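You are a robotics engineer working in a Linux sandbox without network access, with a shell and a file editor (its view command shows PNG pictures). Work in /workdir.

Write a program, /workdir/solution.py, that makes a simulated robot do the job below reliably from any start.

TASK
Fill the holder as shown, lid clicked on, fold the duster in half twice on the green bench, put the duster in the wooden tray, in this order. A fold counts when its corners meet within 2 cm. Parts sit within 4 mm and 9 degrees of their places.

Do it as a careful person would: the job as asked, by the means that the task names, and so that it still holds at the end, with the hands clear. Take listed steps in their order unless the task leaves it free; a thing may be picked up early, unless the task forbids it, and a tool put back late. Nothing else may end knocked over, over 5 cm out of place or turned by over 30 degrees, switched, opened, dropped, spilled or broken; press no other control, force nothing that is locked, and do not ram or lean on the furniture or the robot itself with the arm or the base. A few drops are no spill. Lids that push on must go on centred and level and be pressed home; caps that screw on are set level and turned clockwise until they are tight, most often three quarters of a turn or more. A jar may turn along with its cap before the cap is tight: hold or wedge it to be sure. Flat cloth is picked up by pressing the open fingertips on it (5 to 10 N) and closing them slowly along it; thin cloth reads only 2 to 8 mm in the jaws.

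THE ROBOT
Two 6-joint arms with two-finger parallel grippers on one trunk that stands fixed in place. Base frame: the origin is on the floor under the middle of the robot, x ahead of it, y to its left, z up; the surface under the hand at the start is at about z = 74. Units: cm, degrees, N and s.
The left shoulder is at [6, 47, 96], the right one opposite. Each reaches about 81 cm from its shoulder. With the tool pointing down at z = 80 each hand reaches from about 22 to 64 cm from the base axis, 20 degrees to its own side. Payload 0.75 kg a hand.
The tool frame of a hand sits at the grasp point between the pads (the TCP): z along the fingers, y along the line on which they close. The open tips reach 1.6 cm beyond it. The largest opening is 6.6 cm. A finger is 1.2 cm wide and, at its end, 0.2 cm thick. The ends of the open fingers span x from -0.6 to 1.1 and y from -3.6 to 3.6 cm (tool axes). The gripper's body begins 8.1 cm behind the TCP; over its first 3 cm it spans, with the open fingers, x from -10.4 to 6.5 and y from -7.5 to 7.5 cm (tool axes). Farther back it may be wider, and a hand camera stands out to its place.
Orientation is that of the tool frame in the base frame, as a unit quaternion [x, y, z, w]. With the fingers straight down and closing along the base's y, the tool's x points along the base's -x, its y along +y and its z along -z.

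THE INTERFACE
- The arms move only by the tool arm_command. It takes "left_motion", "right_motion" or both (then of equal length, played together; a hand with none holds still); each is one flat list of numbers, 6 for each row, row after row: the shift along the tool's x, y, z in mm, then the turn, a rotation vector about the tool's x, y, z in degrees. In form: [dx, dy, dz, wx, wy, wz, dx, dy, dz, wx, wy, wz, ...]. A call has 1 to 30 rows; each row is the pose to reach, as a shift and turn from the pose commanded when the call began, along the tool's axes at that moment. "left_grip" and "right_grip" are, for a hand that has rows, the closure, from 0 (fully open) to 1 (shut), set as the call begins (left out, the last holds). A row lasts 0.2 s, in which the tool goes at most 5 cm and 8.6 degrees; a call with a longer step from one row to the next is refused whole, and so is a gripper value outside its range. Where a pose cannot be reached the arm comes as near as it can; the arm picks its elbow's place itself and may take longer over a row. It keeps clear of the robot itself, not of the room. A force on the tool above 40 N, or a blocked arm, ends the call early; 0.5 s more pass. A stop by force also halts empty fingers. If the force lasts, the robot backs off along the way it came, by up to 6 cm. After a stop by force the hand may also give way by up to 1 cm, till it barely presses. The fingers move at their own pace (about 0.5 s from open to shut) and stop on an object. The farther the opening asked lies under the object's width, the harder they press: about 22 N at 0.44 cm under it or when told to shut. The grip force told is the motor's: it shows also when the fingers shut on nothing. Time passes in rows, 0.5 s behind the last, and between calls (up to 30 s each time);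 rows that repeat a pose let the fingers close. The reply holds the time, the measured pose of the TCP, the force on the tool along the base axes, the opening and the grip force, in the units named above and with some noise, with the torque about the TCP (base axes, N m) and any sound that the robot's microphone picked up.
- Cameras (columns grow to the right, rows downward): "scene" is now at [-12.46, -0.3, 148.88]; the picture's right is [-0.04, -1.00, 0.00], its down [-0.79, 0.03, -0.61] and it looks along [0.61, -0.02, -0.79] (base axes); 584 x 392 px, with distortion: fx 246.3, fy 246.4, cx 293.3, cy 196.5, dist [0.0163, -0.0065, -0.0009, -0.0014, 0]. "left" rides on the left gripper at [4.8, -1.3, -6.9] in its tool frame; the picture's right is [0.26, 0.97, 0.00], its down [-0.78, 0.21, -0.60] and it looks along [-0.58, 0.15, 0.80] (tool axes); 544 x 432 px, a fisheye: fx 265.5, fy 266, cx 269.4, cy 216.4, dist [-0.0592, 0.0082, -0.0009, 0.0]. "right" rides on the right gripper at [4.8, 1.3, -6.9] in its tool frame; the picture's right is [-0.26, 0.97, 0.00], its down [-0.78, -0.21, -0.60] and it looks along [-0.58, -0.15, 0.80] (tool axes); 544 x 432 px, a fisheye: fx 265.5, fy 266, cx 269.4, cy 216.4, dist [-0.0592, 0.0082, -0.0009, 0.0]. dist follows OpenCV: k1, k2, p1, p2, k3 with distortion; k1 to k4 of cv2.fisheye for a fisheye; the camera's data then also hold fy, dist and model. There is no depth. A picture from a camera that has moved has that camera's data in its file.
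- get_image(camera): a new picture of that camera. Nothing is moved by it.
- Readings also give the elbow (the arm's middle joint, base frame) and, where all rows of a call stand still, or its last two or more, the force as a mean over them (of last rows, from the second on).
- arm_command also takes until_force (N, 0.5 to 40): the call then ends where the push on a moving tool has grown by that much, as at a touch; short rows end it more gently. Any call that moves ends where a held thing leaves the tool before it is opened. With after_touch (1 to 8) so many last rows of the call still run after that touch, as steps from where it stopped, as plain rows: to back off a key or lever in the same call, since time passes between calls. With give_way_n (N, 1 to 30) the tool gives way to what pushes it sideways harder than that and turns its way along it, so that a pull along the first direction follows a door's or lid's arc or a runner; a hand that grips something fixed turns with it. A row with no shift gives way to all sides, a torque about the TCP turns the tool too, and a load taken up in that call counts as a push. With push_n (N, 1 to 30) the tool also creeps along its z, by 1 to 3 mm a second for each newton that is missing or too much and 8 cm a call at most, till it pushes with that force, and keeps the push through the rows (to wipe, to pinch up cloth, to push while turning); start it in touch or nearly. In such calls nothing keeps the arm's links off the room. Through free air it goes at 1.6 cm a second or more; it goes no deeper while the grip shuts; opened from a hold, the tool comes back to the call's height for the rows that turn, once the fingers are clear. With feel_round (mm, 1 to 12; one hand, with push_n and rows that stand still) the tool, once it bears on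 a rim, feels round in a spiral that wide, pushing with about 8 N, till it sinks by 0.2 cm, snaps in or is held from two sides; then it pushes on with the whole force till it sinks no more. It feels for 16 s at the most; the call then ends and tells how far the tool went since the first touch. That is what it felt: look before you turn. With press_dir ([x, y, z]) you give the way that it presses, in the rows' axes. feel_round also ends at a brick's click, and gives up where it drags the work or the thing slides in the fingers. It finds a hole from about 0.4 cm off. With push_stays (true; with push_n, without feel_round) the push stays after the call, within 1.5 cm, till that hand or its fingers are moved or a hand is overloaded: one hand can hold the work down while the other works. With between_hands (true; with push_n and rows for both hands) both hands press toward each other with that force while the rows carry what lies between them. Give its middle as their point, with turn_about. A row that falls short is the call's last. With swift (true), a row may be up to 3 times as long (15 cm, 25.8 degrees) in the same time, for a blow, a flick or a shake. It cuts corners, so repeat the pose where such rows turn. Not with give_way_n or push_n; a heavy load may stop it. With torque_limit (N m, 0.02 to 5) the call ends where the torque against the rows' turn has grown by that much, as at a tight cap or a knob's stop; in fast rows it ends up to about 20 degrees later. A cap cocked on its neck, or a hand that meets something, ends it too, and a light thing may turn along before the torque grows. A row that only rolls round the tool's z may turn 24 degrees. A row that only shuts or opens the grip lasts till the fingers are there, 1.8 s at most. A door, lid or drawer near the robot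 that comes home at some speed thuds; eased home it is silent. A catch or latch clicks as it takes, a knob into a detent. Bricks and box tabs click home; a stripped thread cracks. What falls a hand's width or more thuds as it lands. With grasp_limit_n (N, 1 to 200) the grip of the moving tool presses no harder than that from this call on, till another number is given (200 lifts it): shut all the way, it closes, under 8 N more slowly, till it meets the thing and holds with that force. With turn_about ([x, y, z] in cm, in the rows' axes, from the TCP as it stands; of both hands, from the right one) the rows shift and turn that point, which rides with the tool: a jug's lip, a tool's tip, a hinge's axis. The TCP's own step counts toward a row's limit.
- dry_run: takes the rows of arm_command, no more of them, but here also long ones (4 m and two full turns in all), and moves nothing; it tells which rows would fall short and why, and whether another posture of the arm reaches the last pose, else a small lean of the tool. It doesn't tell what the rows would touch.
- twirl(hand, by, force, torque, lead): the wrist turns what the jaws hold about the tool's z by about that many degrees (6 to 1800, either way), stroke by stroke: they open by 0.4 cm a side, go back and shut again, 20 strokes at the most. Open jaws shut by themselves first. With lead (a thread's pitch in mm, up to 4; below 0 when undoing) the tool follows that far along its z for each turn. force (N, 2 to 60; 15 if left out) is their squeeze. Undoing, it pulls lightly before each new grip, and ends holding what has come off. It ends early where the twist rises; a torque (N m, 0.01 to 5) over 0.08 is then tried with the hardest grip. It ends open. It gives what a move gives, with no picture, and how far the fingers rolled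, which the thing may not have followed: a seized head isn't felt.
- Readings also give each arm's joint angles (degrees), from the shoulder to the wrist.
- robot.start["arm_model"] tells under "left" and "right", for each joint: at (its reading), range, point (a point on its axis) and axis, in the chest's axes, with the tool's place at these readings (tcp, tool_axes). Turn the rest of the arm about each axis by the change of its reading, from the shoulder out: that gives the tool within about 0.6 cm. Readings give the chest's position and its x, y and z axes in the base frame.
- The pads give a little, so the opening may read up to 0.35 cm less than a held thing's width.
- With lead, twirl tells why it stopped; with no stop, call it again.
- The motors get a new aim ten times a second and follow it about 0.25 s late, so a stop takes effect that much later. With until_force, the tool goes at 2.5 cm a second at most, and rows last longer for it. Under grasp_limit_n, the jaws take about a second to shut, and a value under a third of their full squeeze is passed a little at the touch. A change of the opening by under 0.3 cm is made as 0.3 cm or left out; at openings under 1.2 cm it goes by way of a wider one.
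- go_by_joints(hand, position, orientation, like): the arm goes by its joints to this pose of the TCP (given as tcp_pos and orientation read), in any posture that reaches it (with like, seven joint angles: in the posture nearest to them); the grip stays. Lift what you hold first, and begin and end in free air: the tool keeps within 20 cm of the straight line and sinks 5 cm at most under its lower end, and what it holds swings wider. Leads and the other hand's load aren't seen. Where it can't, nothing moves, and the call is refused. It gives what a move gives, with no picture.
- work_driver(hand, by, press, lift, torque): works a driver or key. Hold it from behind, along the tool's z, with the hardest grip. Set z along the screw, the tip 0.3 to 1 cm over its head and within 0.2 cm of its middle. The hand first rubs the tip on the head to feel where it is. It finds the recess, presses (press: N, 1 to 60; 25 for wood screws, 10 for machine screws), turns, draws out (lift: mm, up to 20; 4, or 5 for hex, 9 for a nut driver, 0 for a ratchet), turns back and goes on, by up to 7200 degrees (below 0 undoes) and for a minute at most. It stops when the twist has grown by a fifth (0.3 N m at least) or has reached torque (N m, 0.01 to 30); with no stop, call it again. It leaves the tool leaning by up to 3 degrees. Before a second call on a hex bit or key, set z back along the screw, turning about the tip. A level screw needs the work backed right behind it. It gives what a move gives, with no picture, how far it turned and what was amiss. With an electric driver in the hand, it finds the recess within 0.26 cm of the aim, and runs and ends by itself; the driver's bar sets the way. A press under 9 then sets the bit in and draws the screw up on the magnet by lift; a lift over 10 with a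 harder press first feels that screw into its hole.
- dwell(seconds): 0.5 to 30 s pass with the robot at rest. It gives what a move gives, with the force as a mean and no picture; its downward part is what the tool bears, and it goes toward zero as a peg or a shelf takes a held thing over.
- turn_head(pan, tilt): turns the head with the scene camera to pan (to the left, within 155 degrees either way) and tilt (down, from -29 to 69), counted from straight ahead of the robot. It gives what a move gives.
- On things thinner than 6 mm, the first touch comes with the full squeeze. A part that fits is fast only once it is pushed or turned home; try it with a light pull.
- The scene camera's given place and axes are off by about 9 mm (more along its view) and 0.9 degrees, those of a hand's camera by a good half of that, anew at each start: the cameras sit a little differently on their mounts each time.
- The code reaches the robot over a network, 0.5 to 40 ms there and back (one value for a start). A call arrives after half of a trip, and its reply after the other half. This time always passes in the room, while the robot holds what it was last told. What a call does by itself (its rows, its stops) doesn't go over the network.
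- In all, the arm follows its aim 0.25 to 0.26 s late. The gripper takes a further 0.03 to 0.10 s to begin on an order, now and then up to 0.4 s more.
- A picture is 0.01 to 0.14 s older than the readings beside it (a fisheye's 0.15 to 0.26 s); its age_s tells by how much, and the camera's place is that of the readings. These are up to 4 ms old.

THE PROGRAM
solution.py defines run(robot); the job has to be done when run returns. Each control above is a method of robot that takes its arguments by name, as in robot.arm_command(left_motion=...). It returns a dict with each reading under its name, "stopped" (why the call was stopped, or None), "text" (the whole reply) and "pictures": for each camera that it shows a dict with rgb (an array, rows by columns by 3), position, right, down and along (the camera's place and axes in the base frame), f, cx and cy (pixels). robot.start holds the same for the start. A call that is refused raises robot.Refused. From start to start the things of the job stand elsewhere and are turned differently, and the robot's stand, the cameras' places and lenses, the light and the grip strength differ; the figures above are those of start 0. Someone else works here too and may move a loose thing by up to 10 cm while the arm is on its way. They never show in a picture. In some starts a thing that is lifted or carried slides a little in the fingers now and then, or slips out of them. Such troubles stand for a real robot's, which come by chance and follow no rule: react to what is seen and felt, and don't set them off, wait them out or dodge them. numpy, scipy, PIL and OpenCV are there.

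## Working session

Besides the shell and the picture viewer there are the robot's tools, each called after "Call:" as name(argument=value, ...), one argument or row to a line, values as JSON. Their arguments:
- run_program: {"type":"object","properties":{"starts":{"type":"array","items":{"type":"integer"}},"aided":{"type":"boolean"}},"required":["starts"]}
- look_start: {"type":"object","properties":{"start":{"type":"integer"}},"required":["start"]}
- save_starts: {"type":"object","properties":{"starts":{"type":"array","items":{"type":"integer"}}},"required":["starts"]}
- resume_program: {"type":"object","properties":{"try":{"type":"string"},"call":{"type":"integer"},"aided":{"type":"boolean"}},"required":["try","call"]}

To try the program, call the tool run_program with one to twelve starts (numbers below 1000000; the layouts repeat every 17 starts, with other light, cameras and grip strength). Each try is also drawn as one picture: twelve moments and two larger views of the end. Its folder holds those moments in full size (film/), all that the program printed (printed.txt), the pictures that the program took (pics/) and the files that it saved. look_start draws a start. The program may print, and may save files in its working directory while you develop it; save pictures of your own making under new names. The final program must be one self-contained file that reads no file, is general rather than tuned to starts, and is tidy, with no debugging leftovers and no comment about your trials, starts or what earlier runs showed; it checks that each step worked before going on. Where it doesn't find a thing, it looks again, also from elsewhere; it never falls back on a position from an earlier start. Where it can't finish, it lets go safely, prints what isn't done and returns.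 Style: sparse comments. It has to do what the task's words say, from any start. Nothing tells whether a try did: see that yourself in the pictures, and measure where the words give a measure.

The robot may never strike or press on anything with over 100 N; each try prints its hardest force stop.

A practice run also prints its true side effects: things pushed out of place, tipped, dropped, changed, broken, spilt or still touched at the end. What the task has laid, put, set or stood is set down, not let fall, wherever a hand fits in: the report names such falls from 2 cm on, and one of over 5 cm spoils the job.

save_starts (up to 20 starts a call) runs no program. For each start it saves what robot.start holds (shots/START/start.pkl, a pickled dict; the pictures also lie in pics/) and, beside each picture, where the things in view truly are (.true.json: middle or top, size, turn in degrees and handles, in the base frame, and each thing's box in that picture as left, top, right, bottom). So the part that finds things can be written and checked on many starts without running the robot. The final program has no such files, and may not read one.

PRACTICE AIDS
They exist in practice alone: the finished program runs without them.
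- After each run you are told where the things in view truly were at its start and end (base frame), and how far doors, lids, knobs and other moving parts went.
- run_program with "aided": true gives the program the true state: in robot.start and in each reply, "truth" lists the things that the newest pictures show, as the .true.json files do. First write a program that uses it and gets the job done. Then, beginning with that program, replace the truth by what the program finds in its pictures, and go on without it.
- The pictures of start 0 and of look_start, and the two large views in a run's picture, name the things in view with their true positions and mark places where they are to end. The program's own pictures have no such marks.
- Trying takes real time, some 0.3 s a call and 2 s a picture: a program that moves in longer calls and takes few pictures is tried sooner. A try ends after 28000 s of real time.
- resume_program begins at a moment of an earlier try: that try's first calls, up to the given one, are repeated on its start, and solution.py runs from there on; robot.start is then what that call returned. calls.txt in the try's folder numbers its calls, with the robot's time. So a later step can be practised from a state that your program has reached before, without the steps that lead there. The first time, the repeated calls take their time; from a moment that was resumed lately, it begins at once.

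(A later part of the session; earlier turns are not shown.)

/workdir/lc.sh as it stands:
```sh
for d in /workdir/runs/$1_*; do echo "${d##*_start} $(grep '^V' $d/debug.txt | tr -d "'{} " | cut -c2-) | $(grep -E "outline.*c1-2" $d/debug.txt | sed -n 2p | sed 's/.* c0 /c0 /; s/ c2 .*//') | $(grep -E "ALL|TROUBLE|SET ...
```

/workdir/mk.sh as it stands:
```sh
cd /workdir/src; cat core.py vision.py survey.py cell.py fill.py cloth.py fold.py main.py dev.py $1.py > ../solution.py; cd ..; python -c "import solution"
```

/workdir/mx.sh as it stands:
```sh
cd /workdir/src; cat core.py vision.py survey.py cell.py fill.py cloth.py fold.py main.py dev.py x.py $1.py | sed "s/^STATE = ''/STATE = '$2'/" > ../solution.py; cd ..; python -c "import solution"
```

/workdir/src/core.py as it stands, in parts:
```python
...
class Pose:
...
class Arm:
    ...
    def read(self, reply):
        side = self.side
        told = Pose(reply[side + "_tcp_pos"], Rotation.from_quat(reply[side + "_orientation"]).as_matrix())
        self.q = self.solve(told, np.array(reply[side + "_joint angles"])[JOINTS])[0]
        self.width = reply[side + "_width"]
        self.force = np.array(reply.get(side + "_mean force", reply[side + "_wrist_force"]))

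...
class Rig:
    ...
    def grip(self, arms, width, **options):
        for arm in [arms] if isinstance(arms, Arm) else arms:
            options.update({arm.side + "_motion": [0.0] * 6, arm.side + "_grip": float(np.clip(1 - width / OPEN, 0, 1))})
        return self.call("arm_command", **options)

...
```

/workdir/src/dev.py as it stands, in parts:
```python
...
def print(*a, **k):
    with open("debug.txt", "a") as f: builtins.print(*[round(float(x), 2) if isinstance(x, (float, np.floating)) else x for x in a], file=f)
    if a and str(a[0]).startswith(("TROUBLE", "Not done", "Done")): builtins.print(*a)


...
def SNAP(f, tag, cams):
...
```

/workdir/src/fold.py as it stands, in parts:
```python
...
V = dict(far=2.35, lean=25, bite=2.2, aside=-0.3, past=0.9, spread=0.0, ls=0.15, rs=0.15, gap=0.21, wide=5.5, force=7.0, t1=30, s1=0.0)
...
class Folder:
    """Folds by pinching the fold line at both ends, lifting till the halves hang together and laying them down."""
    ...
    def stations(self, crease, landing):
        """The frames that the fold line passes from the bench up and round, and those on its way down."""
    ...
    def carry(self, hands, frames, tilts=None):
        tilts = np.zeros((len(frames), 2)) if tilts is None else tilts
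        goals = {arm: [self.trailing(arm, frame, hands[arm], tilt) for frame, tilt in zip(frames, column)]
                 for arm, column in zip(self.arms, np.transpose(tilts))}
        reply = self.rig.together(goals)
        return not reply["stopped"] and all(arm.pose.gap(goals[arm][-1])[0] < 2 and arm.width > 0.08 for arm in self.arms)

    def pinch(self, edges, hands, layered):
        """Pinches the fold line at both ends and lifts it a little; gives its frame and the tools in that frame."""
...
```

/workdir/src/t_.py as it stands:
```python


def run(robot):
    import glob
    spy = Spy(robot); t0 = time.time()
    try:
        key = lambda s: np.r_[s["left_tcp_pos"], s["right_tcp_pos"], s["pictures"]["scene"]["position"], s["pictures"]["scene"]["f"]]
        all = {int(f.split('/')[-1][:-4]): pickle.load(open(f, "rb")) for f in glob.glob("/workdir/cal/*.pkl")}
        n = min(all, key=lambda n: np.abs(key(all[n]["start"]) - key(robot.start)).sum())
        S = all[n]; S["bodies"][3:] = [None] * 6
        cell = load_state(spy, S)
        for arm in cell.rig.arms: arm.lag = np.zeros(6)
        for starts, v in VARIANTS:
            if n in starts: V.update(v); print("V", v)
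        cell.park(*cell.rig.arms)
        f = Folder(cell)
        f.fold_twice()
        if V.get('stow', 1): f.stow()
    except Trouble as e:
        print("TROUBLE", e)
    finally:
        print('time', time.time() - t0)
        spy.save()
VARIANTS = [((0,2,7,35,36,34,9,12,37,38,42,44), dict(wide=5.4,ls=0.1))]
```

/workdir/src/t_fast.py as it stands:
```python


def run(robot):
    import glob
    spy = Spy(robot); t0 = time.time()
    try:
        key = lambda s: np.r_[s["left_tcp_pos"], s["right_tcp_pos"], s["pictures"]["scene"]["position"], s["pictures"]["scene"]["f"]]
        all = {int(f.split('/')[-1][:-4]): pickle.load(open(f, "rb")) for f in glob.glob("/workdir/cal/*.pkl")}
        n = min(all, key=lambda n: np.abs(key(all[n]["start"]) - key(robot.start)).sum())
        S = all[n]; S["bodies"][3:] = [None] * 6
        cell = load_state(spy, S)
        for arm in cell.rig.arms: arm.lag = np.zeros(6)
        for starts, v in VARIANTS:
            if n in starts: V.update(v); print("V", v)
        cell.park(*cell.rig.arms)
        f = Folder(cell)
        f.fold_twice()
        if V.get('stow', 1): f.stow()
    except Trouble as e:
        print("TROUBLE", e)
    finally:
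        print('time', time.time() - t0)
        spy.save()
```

```bash
cd /workdir && for r in 102 103 105; do sh lc.sh $r; done | cut -c1-330; cat src/x7.py; cat t57.py
```

```text
12 s1:0.3,t1:20,stow:0 | c0 -0.6 1.0 c1-2 -0.6 0.9 | laid x 0.1 -1.1 -1.4 y 1.0 0.5 -0.3 ALL 2.0|x 0.1 -1.1 -1.5 y 1.0 0.4 -0.3 ALL 2.1|
13 t1:30,stow:0 | c0 -0.3 0.6 c1-2 0 0.5 | laid x 0.4 1.5 -0.1 y 0.2 1.5 1.4 ALL 2.1|x 0.4 1.1 -0.3 y 0.2 1.5 1.3 ALL 1.9|
14 t1:30,stow:0 | c0 -0.3 0.6 c1-2 0 0.6 | laid x 0.6 0.6 -0.2 y 1.2 0.4 0.8 ALL 1.3|x 0.6 0.6 -0.2 y 1.2 0.5 0.8 ALL 1.3|
3 s1:0.45,stow:0 | c0 -1.6 1.2 c1-2 -0.9 1.2 | laid x -0.8 -2.3 -3.5 y 1.5 0.4 0.6 ALL 3.6|x -0.7 -2.3 -3.4 y 1.5 0.5 0.6 ALL 3.5|
37 s1:0.3,t1:20,stow:0 | c0 -0.3 0.8 c1-2 -0.3 0.7 | laid x 0.6 0.1 -1.0 y 1.0 1.1 0.8 ALL 1.6|x 0.6 0 -1.0 y 1.0 1.1 0.8 ALL 1.6|
38 s1:0.45,stow:0 | c0 -0.3 0.6 c1-2 0.9 0.7 | laid x -0.4 -0.7 -1.1 y 0.7 -0.1 1.1 ALL 1.6|x -0.4 -0.7 -1.1 y 0.7 -0.1 1.2 ALL 1.6|
4 t1:30,stow:0 | c0 -0.2 0.7 c1-2 0 0.6 | laid x 0.3 0.4 -0.2 y 0.5 -0.3 0 ALL 0.9|x 0.3 0.4 -0.2 y 0.5 -0.3 0 ALL 0.9|
41 s1:0.3,t1:20,stow:0 | c0 -0.4 0.7 c1-2 -0.2 0.4 | laid x 0.6 0.3 -0.3 y 1.2 4.6 4.1 ALL 4.6|x 0.6 0.2 -0.3 y 1.1 4.5 4.0 ALL 4.5|
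42 s1:0.3,t1:20,stow:0 | c0 -0.4 0.7 c1-2 -0.1 0.6 | laid x 0.9 1.5 -0.2 y 1.4 0.6 0.2 ALL 1.7|x 0.9 1.5 -0.2 y 1.4 0.6 0.2 ALL 1.7|
47 s1:0.45,stow:0 | c0 -0.3 0.5 c1-2 0.9 0.8 | laid x 0.4 0.3 -0.1 y 1.1 -1.1 0.3 ALL 2.2|x 0.4 0.3 -0.2 y 1.1 -1.1 0.3 ALL 2.2|
8 t1:30,stow:0 | c0 -0.3 0.7 c1-2 -0.1 0.6 | laid x 0.5 0.6 0 y 0.7 -0.2 0.7 ALL 1.1|x 0.5 0.5 0 y 0.7 -0.2 0.7 ALL 1.0|
9 s1:0.45,stow:0 | c0 0.2 1.1 c1-2 0.1 1.0 | laid x 0.1 -0.4 -0.1 y -1.7 -1.2 0.9 ALL 2.6|x 0.1 -0.5 -0.1 y -1.7 -1.2 0.9 ALL 2.6|
12 rs:0.15,rw:5.4 | c0 -0.2 0.9 c1-2 -0.4 0.9 | x 2.8 -0.7 -0.1 y 1.4 -2.7 -0.5 ALL 5.4|TROUBLE the folded duster lies where the hand can't draw it into the tray|
13 rs:0.1 | c0 0 0.8 c1-2 -0.1 0.8 | x 0.3 0.3 -0.1 y 0.8 0.1 0.6 ALL 0.9|x 0.4 0.6 -0.2 y 0.9 -0.4 0 ALL 1.3|inside 9.84 [-0.16  1.22] -4.16|
14 rs:0.1 | c0 -0.3 0.6 c1-2 0 0.6 | x 0.6 0.8 -0.2 y 1.3 0.2 0.1 ALL 1.5|x 0.3 0.3 -0.1 y 0.9 -0.1 -0.3 ALL 1.2|inside 10.65 [0.31 1.43] -11.91|
3 rs:0.1 | c0 -0.3 0.8 c1-2 -0.4 0.7 | x 0.5 0.1 -0.6 y 1.0 0.7 0.2 ALL 1.4|x 0.6 0.9 -0.2 y 1.1 0.2 -0.2 ALL 1.5|inside 9.96 [-1.04  1.23] -5.09|
37 rs:0.15,rw:5.4 | c0 -0.3 0.8 c1-2 -0.5 0.8 | x 0.5 -0.1 -0.9 y 0.9 0.1 -0.8 ALL 2.2|x 0.3 -0.1 -0.3 y 1.1 -0.5 -0.9 ALL 2.0|inside 11.18 [0.49 1.8 ] -9.69|
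38 rs:0.15,rw:5.4 | c0 -0.4 0.7 c1-2 -0.1 0.6 | x -1.1 -1.3 -1.9 y -1.3 -0.2 0.3 ALL 1.9|x -1.2 -1.0 -2.4 y -0.9 -0.3 0.1 ALL 2.4|inside 11.01 [-1.21  2.35] -11.03|
4 rs:0.1 | c0 -0.2 0.8 c1-2 0 0.7 | x 0.2 -0.1 -0.3 y -0.4 -1.0 0.2 ALL 1.2|x 0.2 0 -0.2 y -0.1 -1.0 0 ALL 1.1|inside 11.45 [-0.24  2.48] -14.36|
41 rs:0.1 | c0 -0.3 0.8 c1-2 -0.1 0.4 | x 1.9 -1.8 -0.9 y 0.5 -4.2 0.3 ALL 6.0|x 2.0 0.1 0 y 2.1 -4.5 -0.3 ALL 6.9|inside 10.01 [0.01 1.25] 1.03|
42 rs:0.15,rw:5.4 | c0 -0.4 0.8 c1-2 -0.1 0.6 | x -1.1 -1.7 -3.6 y -0.1 -0.9 -2.2 ALL 4.2|x -0.9 -0.6 -3.1 y 0 -0.6 -2.7 z -0.1 0 1.3 ALL 4.3|inside 9.44 [-1.15  0.34] -3.21|
47 rs:0.15,rw:5.4 | c0 -0.3 0.6 c1-2 0 0.7 | x 0.4 1.4 -0.2 y 0.7 0.9 0.7 ALL 1.7|x 0.5 1.4 -0.2 y 0.6 -0.1 -0.3 ALL 1.6|inside 10.09 [-0.24  1.47] -7.99|
8 rs:0.15,rw:5.4 | c0 -0.4 0.7 c1-2 -0.2 0.5 | x 0.2 0 -0.2 y 0.6 0.4 0.8 ALL 0.8|x 0.2 0.8 0 y 0.8 0 0.3 ALL 1.0|inside 9.14 [0.8  0.82] 0.75|
9 rs:0.1 | c0 -0.2 0.9 c1-2 -0.3 0.9 |  SETBACK the left hand can't get to the duster| SETBACK the left hand can't get to the duster| SETBACK the left hand can't get to the duster| SETBACK the left hand can't get to the duster| SETBACK the left hand can't get to the duster| SETBACK the left hand can't get to the duster| SETBACK 
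0 wide:5.4,ls:0.1 | c0 -0.1 0.9 c1-2 -0.1 0.9 | x 0.5 0.8 0.1 y 0.3 1.1 1.9 ALL 1.9|x 0.3 1.7 0.4 y 1.0 0.1 0.3 ALL 1.8|inside 9.57 [-0.24  1.42] -2.06|
12 wide:5.4,ls:0.1 | c0 -0.3 0.9 c1-2 -0.2 0.8 | x 1.0 -0.5 -0.2 y 1.4 -1.6 0.5 ALL 3.4|TROUBLE the folded duster lies where the hand can't draw it into the tray|
2 wide:5.4,ls:0.1 |  | TROUBLE the duster lies where the hands can't fold it|
34 wide:5.4,ls:0.1 | c0 -0.4 0.7 c1-2 0 0.6 | x 0.4 1.3 -0.2 y 1.0 -0.4 -0.7 ALL 1.8|x -0.1 1.7 -0.2 y 1.0 -0.9 -1.5 ALL 2.7|inside 12.54 [0.29 1.99] -6.75|TROUBLE the folded duster lies where the hand can't draw it into the tray|
35 wide:5.4,ls:0.1 | c0 -0.2 0.9 c1-2 -0.2 0.6 | x 0.8 1.0 0.3 y 1.1 1.3 0.5 ALL 1.6|x 0.6 0.6 0.3 y 1.2 0.5 -0.1 ALL 1.3|inside 9.51 [0.27 1.05] -2.5|
36 wide:5.4,ls:0.1 |  | TROUBLE the duster lies where the hands can't fold it|
37 wide:5.4,ls:0.1 | c0 -0.2 0.8 c1-2 -0.3 0.7 | x 0.5 0.2 -0.4 y 0.1 -0.8 -0.5 ALL 1.1|x 0.6 0.2 -0.1 y 0.1 -0.8 -0.8 ALL 1.2|inside 9.24 [0.16 0.08] 2.06|
38 wide:5.4,ls:0.1 | c0 -0.3 0.8 c1-2 -0.3 0.4 | x 0.3 0.2 0 y 1.3 0.5 1.2 ALL 1.3|x 0.2 0.1 0.4 y 1.5 -0.1 0.3 ALL 1.6|inside 10.14 [-0.59  0.71] -7.41|
42 wide:5.4,ls:0.1 | c0 -0.3 0.7 c1-2 -0.2 0.6 | x 0.9 0.6 -0.2 y 1.6 -0.6 -0.6 ALL 2.5|x 0.4 0.2 0 y 1.5 -0.7 -0.8 ALL 2.3|inside 9.7 [-0.3   1.02] -0.86|
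44 wide:5.4,ls:0.1 | c0 0 0.7 c1-2 -0.1 0.7 | x -0.7 -0.4 -0.9 y 0 3.5 4.1 ALL 4.2|x -0.4 -0.3 -1.4 y 0.5 3.6 3.8 ALL 4.1|inside 10.1 [-1.16 -0.08] -4.68|
7 wide:5.4,ls:0.1 | c0 -0.3 0.7 c1-2 -0.1 0.5 | x 0.8 0.8 0.1 y 1.7 0.8 0.4 ALL 1.9|x 0.6 0.5 0 y 1.3 0.2 0.1 ALL 1.4|inside 9.7 [0.52 1.2 ] -4.94|
9 wide:5.4,ls:0.1 | c0 -0.1 0.9 c1-2 0 0.9 | x 0.4 -0.4 0 y 0.3 0.1 2.1 ALL 2.1|x 0.1 0.4 0.2 y 0.1 -1.1 0.9 ALL 2.0|inside 11.27 [-0.22  2.04] -9.63|

def truth(f):
    d = f.cell.robot.truth['duster']; return np.array(d['own_corners']), np.array(d['centre'])

def tug(f, at=(3.3, -3.3), yaw=-45, wide=4.0, force=7.0, lift=0.8, move=None, arm='left', lean=0):
    cell, rig = f.cell, f.rig; arm = getattr(f, arm)
    C, mid = truth(f)
    miss = (C[[0, 2, 3]].max(0) / 2 + C[[0, 2, 3]].min(0) / 2 - C[1]) * (1, 1, 0) if move is None else np.r_[move, 0]
    spot = C[1] * (1, 1, 0) + np.r_[at, BENCH + 0.3]
    tool = fingertips(spot, downward(yaw, lean))
    rig.grip(arm, wide)
    cell.travel(arm, tool @ LOOKOUT, floor=82); SNAP(f, 'look %s' % miss, (arm.side,))
    f.bear(arm, tool, force)
    rig.grip(arm, 0, grasp_limit_n=30); SNAP(f, 'pinched %s' % arm.width, (arm.side,))
    rig.go(arm, tool.shifted(lift * UP), step=0.5)
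    rig.go(arm, tool.shifted(lift * UP + miss), tool.shifted(miss - 0.2 * UP), step=0.5, pressing=True); SNAP(f, 'moved', (arm.side,))
    rig.grip(arm, wide + 0.5)
    rig.go(arm, arm.pose.shifted(3 * UP), tool @ LOOKOUT); SNAP(f, 'off', (arm.side,))

def exp(f):
    f.survey()
    for a in ARGS: tug(f, **a)
import sys,glob,re,numpy as np,pickle
for a in sys.argv[1:]:
  for d in sorted(glob.glob('runs/%s_*'%a)):
    T=open(d+'/debug.txt').read().split('\n')
    ib=[i for i,l in enumerate(T) if 'band' in l]
    if not ib: continue
    i=ib[0]
    num=lambda l:[float(x) for x in re.findall(r'-?\d+\.?\d*',l)]
    rl,rr=num(T[i-2]),num(T[i-1]); band=num(T[i])
    bears=[num(l) for l in T[i+1:i+6] if 'bear' in l]
    o=[l for l in T[:i] if 'outline' in l][-1]; o=num(o.split('c3')[1].replace('c0','').replace('c1-2','').replace('c2',''))
    p=[l for l in T[i:] if 'pinched' in l]
    if len(bears)<2 or not p: continue
    p=num(p[0].split('c3')[1].replace('c0','').replace('c1-2','').replace('c2',''))
    res=[l for l in T if 'outline' in l and 'ALL' in l]
    mid=o[1]+o[7]/2
    print(d[5:].replace('_start','_').ljust(7),'ls %+.2f'%(rl[1]+bears[0][2]-mid),'ptp %.1f'%rl[3],'dx %+.2f'%bears[0][1],'tilt %+.2f F %4.1f'%(bears[0][4],bears[0][7]),'| c3 %+.1f c2 %+.1f c0 %+.1f c1 %+.1f'%(p[1]-o[1],p[1]+p[7]-o[1]-o[7],p[3]-o[3],p[5]-o[5]),'w %.2f %.2f'%(p[8],p[9]),re.sub('.* x ','',res[0]) if res else '')
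```

```bash
cd /workdir && python t57.py 102 103 105; cat runs/105_*start9/debug.txt | cut -c1-200
```

```text
102_12  ls +0.06 ptp 0.6 dx +0.09 tilt -0.09 F  9.2 | c3 -1.9 c2 +2.4 c0 -0.5 c1 -0.2 w 0.24 0.24 0.1 -1.1 -1.5 y 1.0 0.4 -0.3 ALL 2.1
102_13  ls -0.05 ptp 0.2 dx +0.01 tilt -0.22 F  8.4 | c3 -2.1 c2 +2.1 c0 +0.1 c1 +1.3 w 0.26 0.17 0.4 1.1 -0.3 y 0.2 1.5 1.3 ALL 1.9
102_14  ls -0.20 ptp 0.6 dx +0.01 tilt -0.04 F  5.8 | c3 -1.9 c2 +2.2 c0 +0.0 c1 -0.2 w 0.27 0.21 0.6 0.6 -0.2 y 1.2 0.5 0.8 ALL 1.3
102_3   ls +0.76 ptp 1.4 dx -0.09 tilt +0.15 F  6.5 | c3 -2.3 c2 +2.9 c0 +0.2 c1 -0.3 w 0.36 0.16 -0.7 -2.3 -3.4 y 1.5 0.5 0.6 ALL 3.5
102_37  ls -0.08 ptp 1.2 dx -0.00 tilt -0.15 F  5.8 | c3 -1.8 c2 +2.5 c0 -0.2 c1 -0.2 w 0.59 0.30 0.6 0 -1.0 y 1.0 1.1 0.8 ALL 1.6
102_38  ls +0.34 ptp 1.0 dx -0.03 tilt +0.05 F 10.1 | c3 -3.1 c2 +3.3 c0 +0.8 c1 +0.2 w 0.21 0.18 -0.4 -0.7 -1.1 y 0.7 -0.1 1.2 ALL 1.6
102_4   ls -0.00 ptp 0.8 dx -0.09 tilt -0.10 F  8.5 | c3 -2.0 c2 +2.1 c0 +0.1 c1 +0.0 w 0.46 0.22 0.3 0.4 -0.2 y 0.5 -0.3 0 ALL 0.9
102_41  ls +0.61 ptp 0.2 dx +0.05 tilt +0.21 F  7.5 | c3 -1.9 c2 +2.2 c0 +0.3 c1 -0.1 w 0.29 0.49 0.6 0.2 -0.3 y 1.1 4.5 4.0 ALL 4.5
102_42  ls +0.75 ptp 0.2 dx -0.09 tilt -0.00 F  6.7 | c3 -1.7 c2 +2.6 c0 +0.0 c1 +1.1 w 0.30 0.28 0.9 1.5 -0.2 y 1.4 0.6 0.2 ALL 1.7
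102_47  ls -0.23 ptp 0.1 dx +0.01 tilt +0.21 F  6.3 | c3 -1.8 c2 +2.2 c0 +0.0 c1 -0.4 w 0.24 0.18 0.4 0.3 -0.2 y 1.1 -1.1 0.3 ALL 2.2
102_8   ls +0.72 ptp 0.1 dx -0.02 tilt -0.07 F  6.3 | c3 -1.8 c2 +2.2 c0 +0.0 c1 -0.2 w 0.30 0.76 0.5 0.5 0 y 0.7 -0.2 0.7 ALL 1.0
102_9   ls +0.10 ptp 0.5 dx +0.09 tilt +0.11 F  7.5 | c3 -2.0 c2 +2.1 c0 -0.1 c1 -0.3 w 0.44 0.20 0.1 -0.5 -0.1 y -1.7 -1.2 0.9 ALL 2.6
103_12  ls +0.04 ptp 0.7 dx +0.03 tilt -0.06 F 10.9 | c3 -2.0 c2 +2.2 c0 -0.5 c1 +0.2 w 0.62 0.46 2.8 -0.7 -0.1 y 1.4 -2.7 -0.5 ALL 5.4
103_13  ls +0.25 ptp 0.1 dx -0.03 tilt +0.06 F  7.2 | c3 -1.8 c2 +2.4 c0 +0.0 c1 -0.2 w 0.26 0.20 0.3 0.3 -0.1 y 0.8 0.1 0.6 ALL 0.9
103_14  ls -0.27 ptp 0.1 dx -0.03 tilt -0.07 F  6.0 | c3 -1.9 c2 +2.2 c0 +0.0 c1 +0.0 w 0.49 0.25 0.6 0.8 -0.2 y 1.3 0.2 0.1 ALL 1.5
103_3   ls +0.40 ptp 0.7 dx +0.13 tilt +0.17 F  7.3 | c3 -1.8 c2 +2.5 c0 +0.0 c1 -0.3 w 0.24 0.16 0.5 0.1 -0.6 y 1.0 0.7 0.2 ALL 1.4
103_37  ls +0.01 ptp 1.2 dx +0.07 tilt -0.00 F  8.4 | c3 -1.9 c2 +2.0 c0 -0.3 c1 -0.2 w 0.78 0.27 0.5 -0.1 -0.9 y 0.9 0.1 -0.8 ALL 2.2
103_38  ls +0.44 ptp 0.9 dx +0.00 tilt -0.04 F  6.1 | c3 -3.1 c2 +3.9 c0 +0.7 c1 +1.2 w 0.24 0.72 -1.1 -1.3 -1.9 y -1.3 -0.2 0.3 ALL 1.9
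103_4   ls +0.03 ptp 1.2 dx +0.05 tilt +0.03 F  8.0 | c3 -1.8 c2 +2.2 c0 -0.3 c1 +0.0 w 0.30 0.19 0.2 -0.1 -0.3 y -0.4 -1.0 0.2 ALL 1.2
103_41  ls +0.18 ptp 0.0 dx -0.17 tilt +0.04 F  8.6 | c3 -1.9 c2 +1.8 c0 -0.2 c1 +0.3 w 0.32 0.32 1.9 -1.8 -0.9 y 0.5 -4.2 0.3 ALL 6.0
103_42  ls +0.70 ptp 0.1 dx -0.12 tilt -0.05 F  6.4 | c3 -2.9 c2 +1.3 c0 +0.3 c1 +0.3 w 0.23 0.21 -1.1 -1.7 -3.6 y -0.1 -0.9 -2.2 ALL 4.2
103_47  ls -0.27 ptp 0.5 dx +0.01 tilt -0.12 F  8.0 | c3 -2.0 c2 +2.1 c0 -0.1 c1 -0.1 w 0.53 0.18 0.4 1.4 -0.2 y 0.7 0.9 0.7 ALL 1.7
103_8   ls +0.62 ptp 0.1 dx -0.06 tilt +0.08 F  7.7 | c3 -1.8 c2 +2.4 c0 +0.0 c1 -0.4 w 0.30 0.33 0.2 0 -0.2 y 0.6 0.4 0.8 ALL 0.8
105_0   ls +0.17 ptp 1.8 dx +0.07 tilt -0.17 F 10.4 | c3 -2.4 c2 +1.7 c0 -0.1 c1 -0.1 w 0.70 0.57 0.5 0.8 0.1 y 0.3 1.1 1.9 ALL 1.9
105_12  ls -0.15 ptp 0.9 dx +0.00 tilt -0.22 F 10.3 | c3 -2.2 c2 +2.1 c0 -0.3 c1 +0.8 w 0.38 0.59 1.0 -0.5 -0.2 y 1.4 -1.6 0.5 ALL 3.4
105_34  ls +0.10 ptp 0.7 dx -0.07 tilt -0.21 F 11.0 | c3 -2.0 c2 +2.4 c0 -0.3 c1 +0.0 w 0.64 0.17 0.4 1.3 -0.2 y 1.0 -0.4 -0.7 ALL 1.8
105_35  ls +0.18 ptp 0.3 dx +0.00 tilt -0.01 F  7.3 | c3 -1.7 c2 +2.1 c0 -0.2 c1 +0.2 w 0.67 0.17 0.8 1.0 0.3 y 1.1 1.3 0.5 ALL 1.6
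105_37  ls -0.04 ptp 1.2 dx +0.11 tilt -0.22 F  8.1 | c3 -1.9 c2 +2.0 c0 -0.4 c1 -0.1 w 0.35 0.19 0.5 0.2 -0.4 y 0.1 -0.8 -0.5 ALL 1.1
105_38  ls +0.25 ptp 1.0 dx -0.09 tilt +0.05 F  8.0 | c3 -1.8 c2 +2.2 c0 -0.1 c1 -0.1 w 0.23 0.56 0.3 0.2 0 y 1.3 0.5 1.2 ALL 1.3
105_42  ls +0.69 ptp 0.2 dx +0.00 tilt +0.08 F  6.7 | c3 -2.0 c2 +2.0 c0 +0.1 c1 +0.1 w 0.74 0.74 0.9 0.6 -0.2 y 1.6 -0.6 -0.6 ALL 2.5
105_44  ls +1.29 ptp 2.6 dx +0.02 tilt +0.00 F  6.4 | c3 -0.9 c2 +4.3 c0 +0.0 c1 +0.5 w 0.21 0.19 -0.7 -0.4 -0.9 y 0 3.5 4.1 ALL 4.2
105_7   ls +0.20 ptp 0.2 dx -0.10 tilt +0.08 F  8.2 | c3 -2.0 c2 +1.9 c0 +0.1 c1 +0.1 w 0.57 0.20 0.8 0.8 0.1 y 1.7 0.8 0.4 ALL 1.9
105_9   ls +0.18 ptp 0.0 dx -0.04 tilt +0.01 F  5.2 | c3 -1.9 c2 +2.5 c0 -0.2 c1 +0.5 w 0.22 0.20 0.4 -0.4 0 y 0.3 0.1 2.1 ALL 2.1
V {'wide': 5.4, 'ls': 0.1}
4 outline area 1194 ext 34.6 33.9 c3 59.7 15.0 c0 -34.2 -1.8 c1-2 -34.2 -1.8 c2 2.5 -34.3
plan [0. 0. 0.] [30.3 -5.5 74. ] [(-85, 0), (95, 0)]
  rim [43.05 13.37] ends 2 0.57
  rim [ 45.35 -20.71] ends 2 0.41
   bear 0 [-0.05  0.14  0.12] tilt -0.07 F [-0.38 -0.03  7.06]
   bear 0 [ 0.04 -0.13  0.12] tilt 0.03 F [-0.91 -1.22  8.01]
18 pinched c3 57.6 14.8 c0 -30 -1.4 c1-2 -29.9 -1.5 c2 2.3 -34.3 w 0.55 0.22
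22 hanging c3 22.0 11.7 c0 -1.5 1.0 c1-2 -2.1 1.0 c2 0.4 -34.3 w 0.2 0.22
30 outline area 621 ext 17.3 34.1 c3 29.8 11.9 c0 -0.1 0.9 c1-2 0 0.9 c2 -0.8 -34.4
plan [0. 0. 0.] [28.54 -5.   74.  ] [(-1, 25), (-1, 0)]
  rim [28.37 -5.1 ] ends 2 0.04
  rim [45.77 -5.32] ends 2 0.77
  band [0.15 0.08] [1.56 1.81]
   bear 0 [-0.04 -0.02  0.18] tilt 0.01 F [-0.03  0.61  5.15]
   bear 0 [-0.04  0.02  0.17] tilt -0.08 F [-1.77 -1.99  9.92]
51 pinched c3 29.3 10 c0 0.2 0.7 c1-2 0.1 1.4 c2 -0.9 -30 w 0.22 0.2
  lifted 0.0
56 hanging c3 21.6 2.7 x 0.4 -2.1 -2.1 y -0.2 -2.0 0 ALL 3.1 w 0.22 0.2
65 outline area 322 ext 18.1 16.5 c3 27.1 0.9 x 0.4 -0.4 0 y 0.3 0.1 2.1 ALL 2.1
inside 52.82 [-20.39  38.23] -15.69
tow [35.94 -5.88 74.  ] 7.56 [(89, 18)] -75.1
82 gripped c3 27.1 0.8 x 0.4 -0.2 0.1 y 0.3 0 2.0 ALL 2.0 w 3.3 0.42
85 towed c3 63.3 -33.8 x 0 0.4 0.2 y 0.1 -1.0 0.9 ALL 1.8
92 outline area 287 ext 16.3 14.9 c3 63.3 -33.7 x 0.1 0.4 0.2 y 0.1 -1.1 0.9 ALL 2.0
inside 11.27 [-0.22  2.04] -9.63
time 378.28
```

```bash
cd /workdir && cat > t60.py <<'E'
import sys,glob,re,numpy as np
np.set_printoptions(precision=2,suppress=True,linewidth=200)
R=[]
for a in sys.argv[1:]:
  for d in sorted(glob.glob('runs/%s_*'%a)):
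    T=open(d+'/debug.txt').read().split('\n')
    num=lambda l:[float(x) for x in re.findall(r'-?\d+\.?\d*',l)]
    def g(l):
        x=num(l.split(' x ')[1].split(' y ')[0]); y=num(l.split(' y ')[1])[:3]; z=num(l.split(' z ')[1])[:3] if ' z ' in l else [0,0,0]
        return np.array(x),np.array(y),np.array(z),num(l.split('c3')[1])[:2]
    h=[l for l in T if 'hanging' in l and 'ALL' in l]; o=[l for l in T if 'outline' in l and 'ALL' in l]
    if not h or not o: continue
    H,O=g(h[0]),g(o[0])
    print(d[5:].replace('_start','_').ljust(7),'H c3',H[3],'x',H[0],'y',H[1],'z',H[2],'| c3',O[3],'x',O[0],'y',O[1],'| dy',O[1]-H[1], o[0].split('ALL')[1])
E
python t60.py 102 103 105
```

```text
102_12  H c3 [21.9, -0.3] x [ 0.5 -1.5 -1. ] y [ 0.5 -0.3 -0.8] z [ 0.1  0.6 -0.1] | c3 [28.8, 0.1] x [ 0.1 -1.1 -1.5] y [ 1.   0.4 -0.3] | dy [0.5 0.7 0.5]  2.1
102_13  H c3 [22.4, -0.4] x [ 0.4 -2.6 -2.3] y [ 0.3 -0.9 -0.7] z [0.5 1.5 0. ] | c3 [27.9, -1.7] x [ 0.4  1.1 -0.3] y [0.2 1.5 1.3] | dy [-0.1  2.4  2. ]  1.9
102_14  H c3 [21.9, -2.9] x [ 0.8 -2.8 -2.5] y [ 0.6 -0.9 -0.7] z [0.4 0.9 0.1] | c3 [28.5, -3.2] x [ 0.6  0.6 -0.2] y [1.2 0.5 0.8] | dy [0.6 1.4 1.5]  1.3
102_3   H c3 [20.5, -1.5] x [ 1.4 -1.5 -1.4] y [ 0.8 -0.4  0.3] z [-1.4 -1.1 -1.9] | c3 [30.6, -1.0] x [-0.7 -2.3 -3.4] y [1.5 0.5 0.6] | dy [0.7 0.9 0.3]  3.5
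102_37  H c3 [21.9, 2.4] x [ 0.3 -2.2 -1.8] y [ 0.4 -0.4 -0.6] z [ 0.2  1.1 -0.1] | c3 [27.9, 1.7] x [ 0.6  0.  -1. ] y [1.  1.1 0.8] | dy [0.6 1.5 1.4]  1.6
102_38  H c3 [21.5, -0.8] x [ 0.  -2.2 -2.3] y [-0.3 -1.6 -0.7] z [-0.7 -0.5 -1.1] | c3 [30.0, -1.4] x [-0.4 -0.7 -1.1] y [ 0.7 -0.1  1.2] | dy [1.  1.5 1.9]  1.6
102_4   H c3 [22.0, -0.8] x [ 0.1 -1.9 -1.8] y [ 0.4 -0.5 -0.1] z [ 0.2  0.8 -0.1] | c3 [28.2, -0.9] x [ 0.3  0.4 -0.2] y [ 0.5 -0.3  0. ] | dy [0.1 0.2 0.1]  0.9
102_41  H c3 [22.9, -2.2] x [ 0.  -2.9 -2.8] y [0.3 2.6 2.4] z [ 0.5  0.4 -0.2] | c3 [27.9, -3.1] x [ 0.6  0.2 -0.3] y [1.1 4.5 4. ] | dy [0.8 1.9 1.6]  4.5
102_42  H c3 [21.6, 2.4] x [ 0.4 -1.6 -1.7] y [ 0.9 -0.1 -0.8] z [ 0.6  1.6 -0.2] | c3 [27.8, 2.4] x [ 0.9  1.5 -0.2] y [1.4 0.6 0.2] | dy [0.5 0.7 1. ]  1.7
102_47  H c3 [21.3, -0.8] x [ 0.6 -1.5 -1.7] y [ 1.  -1.5 -0.1] z [0.3 0.5 0. ] | c3 [28.7, -1.0] x [ 0.4  0.3 -0.2] y [ 1.1 -1.1  0.3] | dy [0.1 0.4 0.4]  2.2
102_8   H c3 [22.4, 2.4] x [ 0.  -2.3 -0.3] y [ 0.3 -1.2 -0.2] z [0.3 0.7 0.1] | c3 [27.3, 1.8] x [0.5 0.5 0. ] y [ 0.7 -0.2  0.7] | dy [0.4 1.  0.9]  1.0
102_9   H c3 [22.1, 3.2] x [ 0.2 -2.8 -1.2] y [-2.6 -2.9 -0.6] z [0 0 0] | c3 [29.3, 2.3] x [ 0.1 -0.5 -0.1] y [-1.7 -1.2  0.9] | dy [0.9 1.7 1.5]  2.6
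103_12  H c3 [22.7, -1.1] x [ 3.5 -3.5 -2.6] y [-2.2 -3.7 -1.4] z [0 0 0] | c3 [27.7, -1.9] x [ 2.8 -0.7 -0.1] y [ 1.4 -2.7 -0.5] | dy [3.6 1.  0.9]  5.4
103_13  H c3 [21.4, 3.1] x [ 0.7 -1.6 -1.6] y [ 0.3 -1.5 -0.8] z [0.1 0.5 0. ] | c3 [26.9, 1.8] x [ 0.3  0.3 -0.1] y [0.8 0.1 0.6] | dy [0.5 1.6 1.4]  0.9
103_14  H c3 [21.5, -2.8] x [ 0.4 -1.4 -0.9] y [ 0.5 -0.8 -1. ] z [ 0.4  1.2 -0.1] | c3 [28.1, -3.2] x [ 0.6  0.8 -0.2] y [1.3 0.2 0.1] | dy [0.8 1.  1.1]  1.5
103_3   H c3 [21.6, 2.4] x [ 0.2 -1.6 -1.2] y [ 0.5 -0.9 -0.7] z [0 0 0] | c3 [27.2, 1.5] x [ 0.5  0.1 -0.6] y [1.  0.7 0.2] | dy [0.5 1.6 0.9]  1.4
103_37  H c3 [22.3, 2.2] x [ 0.  -2.2 -2.2] y [ 0.7 -0.6 -1.1] z [ 0.4  0.6 -0.1] | c3 [27.6, 2.5] x [ 0.5 -0.1 -0.9] y [ 0.9  0.1 -0.8] | dy [0.2 0.7 0.3]  2.2
103_38  H c3 [22.8, 0.1] x [ 0.3 -4.  -3.6] y [-0.7 -1.8 -1.1] z [-1.3 -1.  -2. ] | c3 [29.3, -0.9] x [-1.1 -1.3 -1.9] y [-1.3 -0.2  0.3] | dy [-0.6  1.6  1.4]  1.9
103_4   H c3 [21.7, 2.6] x [ 0.8 -1.7 -1.6] y [ 0.2 -3.2 -1.7] z [0.2 0.5 0. ] | c3 [26.9, 1.7] x [ 0.2 -0.1 -0.3] y [-0.4 -1.   0.2] | dy [-0.6  2.2  1.9]  1.2
103_41  H c3 [22.5, -3.1] x [ 0.9 -4.  -0.8] y [-2.  -5.7 -1. ] z [0 0 0] | c3 [28.7, -2.9] x [ 1.9 -1.8 -0.9] y [ 0.5 -4.2  0.3] | dy [2.5 1.5 1.3]  6.0
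103_42  H c3 [20.6, 3.3] x [ 0.7 -1.5  0.6] y [-0.7 -2.3 -3.7] z [-1.3 -1.2 -3.1] | c3 [30.0, 2.9] x [-1.1 -1.7 -3.6] y [-0.1 -0.9 -2.2] | dy [0.6 1.4 1.5]  4.2
103_47  H c3 [21.1, -0.5] x [ 0.1 -0.6 -0.7] y [ 0.2 -1.3 -1.3] z [ 0.2  1.5 -0.2] | c3 [27.3, -1.2] x [ 0.4  1.4 -0.2] y [0.7 0.9 0.7] | dy [0.5 2.2 2. ]  1.7
103_8   H c3 [21.7, 2.1] x [ 0.6 -2.2 -2.3] y [ 0.3 -1.4 -1. ] z [0 0 0] | c3 [27.7, 1.3] x [ 0.2  0.  -0.2] y [0.6 0.4 0.8] | dy [0.3 1.8 1.8]  0.8
105_0   H c3 [21.8, 1.4] x [ 0.1 -2.8 -2.9] y [0.3 0.1 0.8] z [0.2 1.1 0.3] | c3 [25.7, 1.3] x [0.5 0.8 0.1] y [0.3 1.1 1.9] | dy [0.  1.  1.1]  1.9
105_12  H c3 [21.2, -2.5] x [ 0.3 -1.   0. ] y [ 0.7 -0.5  1.3] z [ 0.2  0.6 -0.1] | c3 [27.5, -3.1] x [ 1.  -0.5 -0.2] y [ 1.4 -1.6  0.5] | dy [ 0.7 -1.1 -0.8]  3.4
105_34  H c3 [21.5, 1.3] x [ 0.2 -1.5 -1.6] y [ 0.3 -0.9 -1. ] z [0.3 1.6 0. ] | c3 [25.9, 1.5] x [ 0.4  1.3 -0.2] y [ 1.  -0.4 -0.7] | dy [0.7 0.5 0.3]  1.8
105_35  H c3 [26.8, -3.4] x [ 0.1 -1.6 -0.9] y [ 0.6 -0.2 -1. ] z [0.6 1.4 0.2] | c3 [32.6, -3.5] x [0.8 1.  0.3] y [1.1 1.3 0.5] | dy [0.5 1.5 1.5]  1.6
105_37  H c3 [21.6, 3.1] x [ 0.4 -1.3 -0.1] y [-0.5 -2.  -1.1] z [0 0 0] | c3 [27.3, 2.8] x [ 0.5  0.2 -0.4] y [ 0.1 -0.8 -0.5] | dy [0.6 1.2 0.6]  1.1
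105_38  H c3 [21.8, -0.8] x [ 0.7 -2.2 -2.3] y [ 0.7 -0.8 -0.3] z [0 0 0] | c3 [27.7, -1.5] x [0.3 0.2 0. ] y [1.3 0.5 1.2] | dy [0.6 1.3 1.5]  1.3
105_42  H c3 [22.0, 2.1] x [ 0.2 -2.3 -2.4] y [ 1.  -0.8 -1. ] z [0.7 0.9 0. ] | c3 [27.3, 1.6] x [ 0.9  0.6 -0.2] y [ 1.6 -0.6 -0.6] | dy [0.6 0.2 0.4]  2.5
105_44  H c3 [21.4, -1.1] x [ 1.3 -2.  -1.7] y [-0.5  1.7  2.5] z [-1.1 -0.5 -1.1] | c3 [29.5, -2.1] x [-0.7 -0.4 -0.9] y [0.  3.5 4.1] | dy [0.5 1.8 1.6]  4.2
105_7   H c3 [21.7, -3.7] x [ 0.  -2.3 -2. ] y [ 0.8 -0.6 -0.9] z [0.6 1.1 0.2] | c3 [28.0, -4.3] x [0.8 0.8 0.1] y [1.7 0.8 0.4] | dy [0.9 1.4 1.3]  1.9
105_9   H c3 [21.6, 2.7] x [ 0.4 -2.1 -2.1] y [-0.2 -2.   0. ] z [0 0 0] | c3 [27.1, 0.9] x [ 0.4 -0.4  0. ] y [0.3 0.1 2.1] | dy [0.5 2.1 2.1]  2.1
```

```bash
cd /workdir && cat ma.sh lg.sh src/x_.py; cat t30.py; ls cal states; du -sh runs; df -h /workdir | tail -1
```

```text
cd /workdir; (cat src/$1.py; echo "ARGS = $3") > src/x_.py; sh mx.sh x_ $2
for d in $(ls -d /workdir/runs/* | tail -$1); do echo "== ${d##*/}"; grep -vE "${X:-bear|rim|^inside [2-9][0-9]|^  *$}" $d/debug.txt | sed 's/ c3 [^xc]*x/ x/; s/area [0-9]* ext//; s/ w [0-9.]* / w /' | cut -c1-${W:-120}; done

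def truth(f):
    d = f.cell.robot.truth['duster']; return np.array(d['own_corners']), np.array(d['centre'])

def tug(f, at=(3.3, -3.3), yaw=-45, wide=4.0, force=7.0, lift=0.8, move=None, arm='left', lean=0):
    cell, rig = f.cell, f.rig; arm = getattr(f, arm)
    C, mid = truth(f)
    miss = (C[[0, 2, 3]].max(0) / 2 + C[[0, 2, 3]].min(0) / 2 - C[1]) * (1, 1, 0) if move is None else np.r_[move, 0]
    spot = C[1] * (1, 1, 0) + np.r_[at, BENCH + 0.3]
    tool = fingertips(spot, downward(yaw, lean))
    rig.grip(arm, wide)
    cell.travel(arm, tool @ LOOKOUT, floor=82); SNAP(f, 'look %s' % miss, (arm.side,))
    f.bear(arm, tool, force)
    rig.grip(arm, 0, grasp_limit_n=30); SNAP(f, 'pinched %s' % arm.width, (arm.side,))
    rig.go(arm, tool.shifted(lift * UP), step=0.5)
    rig.go(arm, tool.shifted(lift * UP + miss), tool.shifted(miss - 0.2 * UP), step=0.5, pressing=True); SNAP(f, 'moved', (arm.side,))
    rig.grip(arm, wide + 0.5)
    rig.go(arm, arm.pose.shifted(3 * UP), tool @ LOOKOUT); SNAP(f, 'off', (arm.side,))

def exp(f):
    f.survey()
    for a in ARGS: tug(f, **a)
ARGS = [dict(move=(0,2.0), at=(3.3,-15), yaw=90, arm='right', lift=0.3)]
import pickle,numpy as np,json,glob,time,sys
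import solution
from solution import *
from builtins import print
solution.print=lambda *a,**k:None
class Fake:
    def __init__(s,st): s.start=st
def make(s):
    st=pickle.load(open(f'shots/{s}/start.pkl','rb'))
    T=json.load(open(glob.glob(f'shots/{s}/pics/*scene*.true.json')[0])); T=T.get('things',T) if isinstance(T,dict) else T
    D={t['name']:t for t in T}; c=Cell(Fake(st)); b=[t['top'] for t in T if t['name']=='green bench'][0]
    v=View(st['pictures']['scene'])
    c.holder.pose=standing(b[0]-10,b[1]+34)
    t=D['wooden tray']; c.tray.pose=standing(*(t.get('centre') or t['top'])[:2],t['yaw'])
    for p in c.parts:
        x,y,_=Holder.sockets.get(p.name,Holder.sockets['tin']); p.pose=c.holder.pose@Pose([x,y,1 if p.name!='lid' else 4.2])
    f=Folder(c); f.view=v; f.side=34.3; edge=c.holder.pose.p[0]-31; f.brink=max(edge,21.75)
    def is_free(frame,xs,ys):
        spots=frame(lattice(xs,ys,[0.],1.)); return spots[:,0].min()>edge+0.3 and c.clearance([Pose(1.5*UP)],spots)>0.8
    f.is_free=is_free
    C=np.array(D['duster']['own_corners']); C[:,2]=74
    return f,c,C
if __name__=='__main__':
  for s in ([int(a) for a in sys.argv[1:]] or range(17)):
    f,c,C=make(s); t0=time.time()
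    try:
        sh,l,h=f.plan_first(C); half=17.15; t1=time.time()
        l2,h2=f.plan_second(*(l([[dx,half,0],[dx,-half,0]]) for dx in (0.5,half)))
        q=8.57; fr,tool=f.plan_tow(l2@Pose(q*AHEAD),(q,-q,0))
        print(s,c.holder.pose.p[:2],c.tray.pose.p[:2],'shift',sh[:2],'land',l.p[:2],DESC(h),'|',l2.p[:2],DESC(h2),'tow',DESC({0:fr[0]@tool}),round(np.degrees(np.arcsin(tool.R[2,1]))),round(heading(fr[-1].R[:,0])),'%.0fs'%(t1-t0))
    except Trouble as e: print(s,c.holder.pose.p[:2],e,'%.0fs'%(time.time()-t0))
cal:
0.pkl
12.pkl
13.pkl
14.pkl
2.pkl
3.pkl
34.pkl
35.pkl
36.pkl
37.pkl
38.pkl
4.pkl
41.pkl
42.pkl
44.pkl
47.pkl
7.pkl
8.pkl
9.pkl

states:
c0.pkl
c12.pkl
c13.pkl
c14.pkl
c2.pkl
c3.pkl
c34.pkl
c35.pkl
c36.pkl
c37.pkl
c38.pkl
c4.pkl
c41.pkl
c42.pkl
c44.pkl
c47.pkl
c7.pkl
c8.pkl
c9.pkl
f14.pkl
f2.pkl
f3.pkl
f4.pkl
f8.pkl
f9.pkl
p14.pkl
p2.pkl
p3.pkl
p4.pkl
p8.pkl
p9.pkl
9.7G	runs
/dev/vda        252G   14G   68G  17% /
```

```bash
cd /workdir && cat > mf.sh <<'E'
cd /workdir; (cat src/t_fast.py; [ -n "$2" ] && cat src/$2.py; echo "VARIANTS = $1") > src/t_.py; sh mk.sh t_
E
cat > src/y1.py <<'E'

_fold = Folder.fold
def fold(self, edges, landing, hands, layered):
    if not layered: return _fold(self, edges, landing, hands, layered)
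    crease, hands = self.pinch(edges, hands, layered)
    up, down = self.stations(crease, landing)
    self.carry(hands, up[1:])
    for i, (tl, tr) in enumerate(V['cycles']):
        SNAP(self, "hanging", ())
        tilts = np.outer([0.3, 0.7, 1, 1, 1], (tl, tr))
        if i == 0:
            for k in range(5):
                self.carry(hands, down[k:k + 1], tilts[k:k + 1]); SNAP(self, "hanging %d" % k, ("scene",) if k < 4 else ("left", "right"))
        else:
            self.carry(hands, down, tilts)
        SNAP(self, "laid %d %d" % (tl, tr), ())
        if i < len(V['cycles']) - 1:
            self.carry(hands, down[-2::-1] + up[-1:], np.r_[tilts[-2::-1], [[0, 0]]])
    self.rig.grip(self.arms, 3.3)
    self.carry(hands, [down[-1] @ Pose((1, 0, 4))])
Folder.fold = fold
E
sh mf.sh "[(range(99), dict(stow=0, cycles=[(25,15),(25,15),(25,15),(0,15),(25,0)]))]" y1
```

```text
(no output)
```

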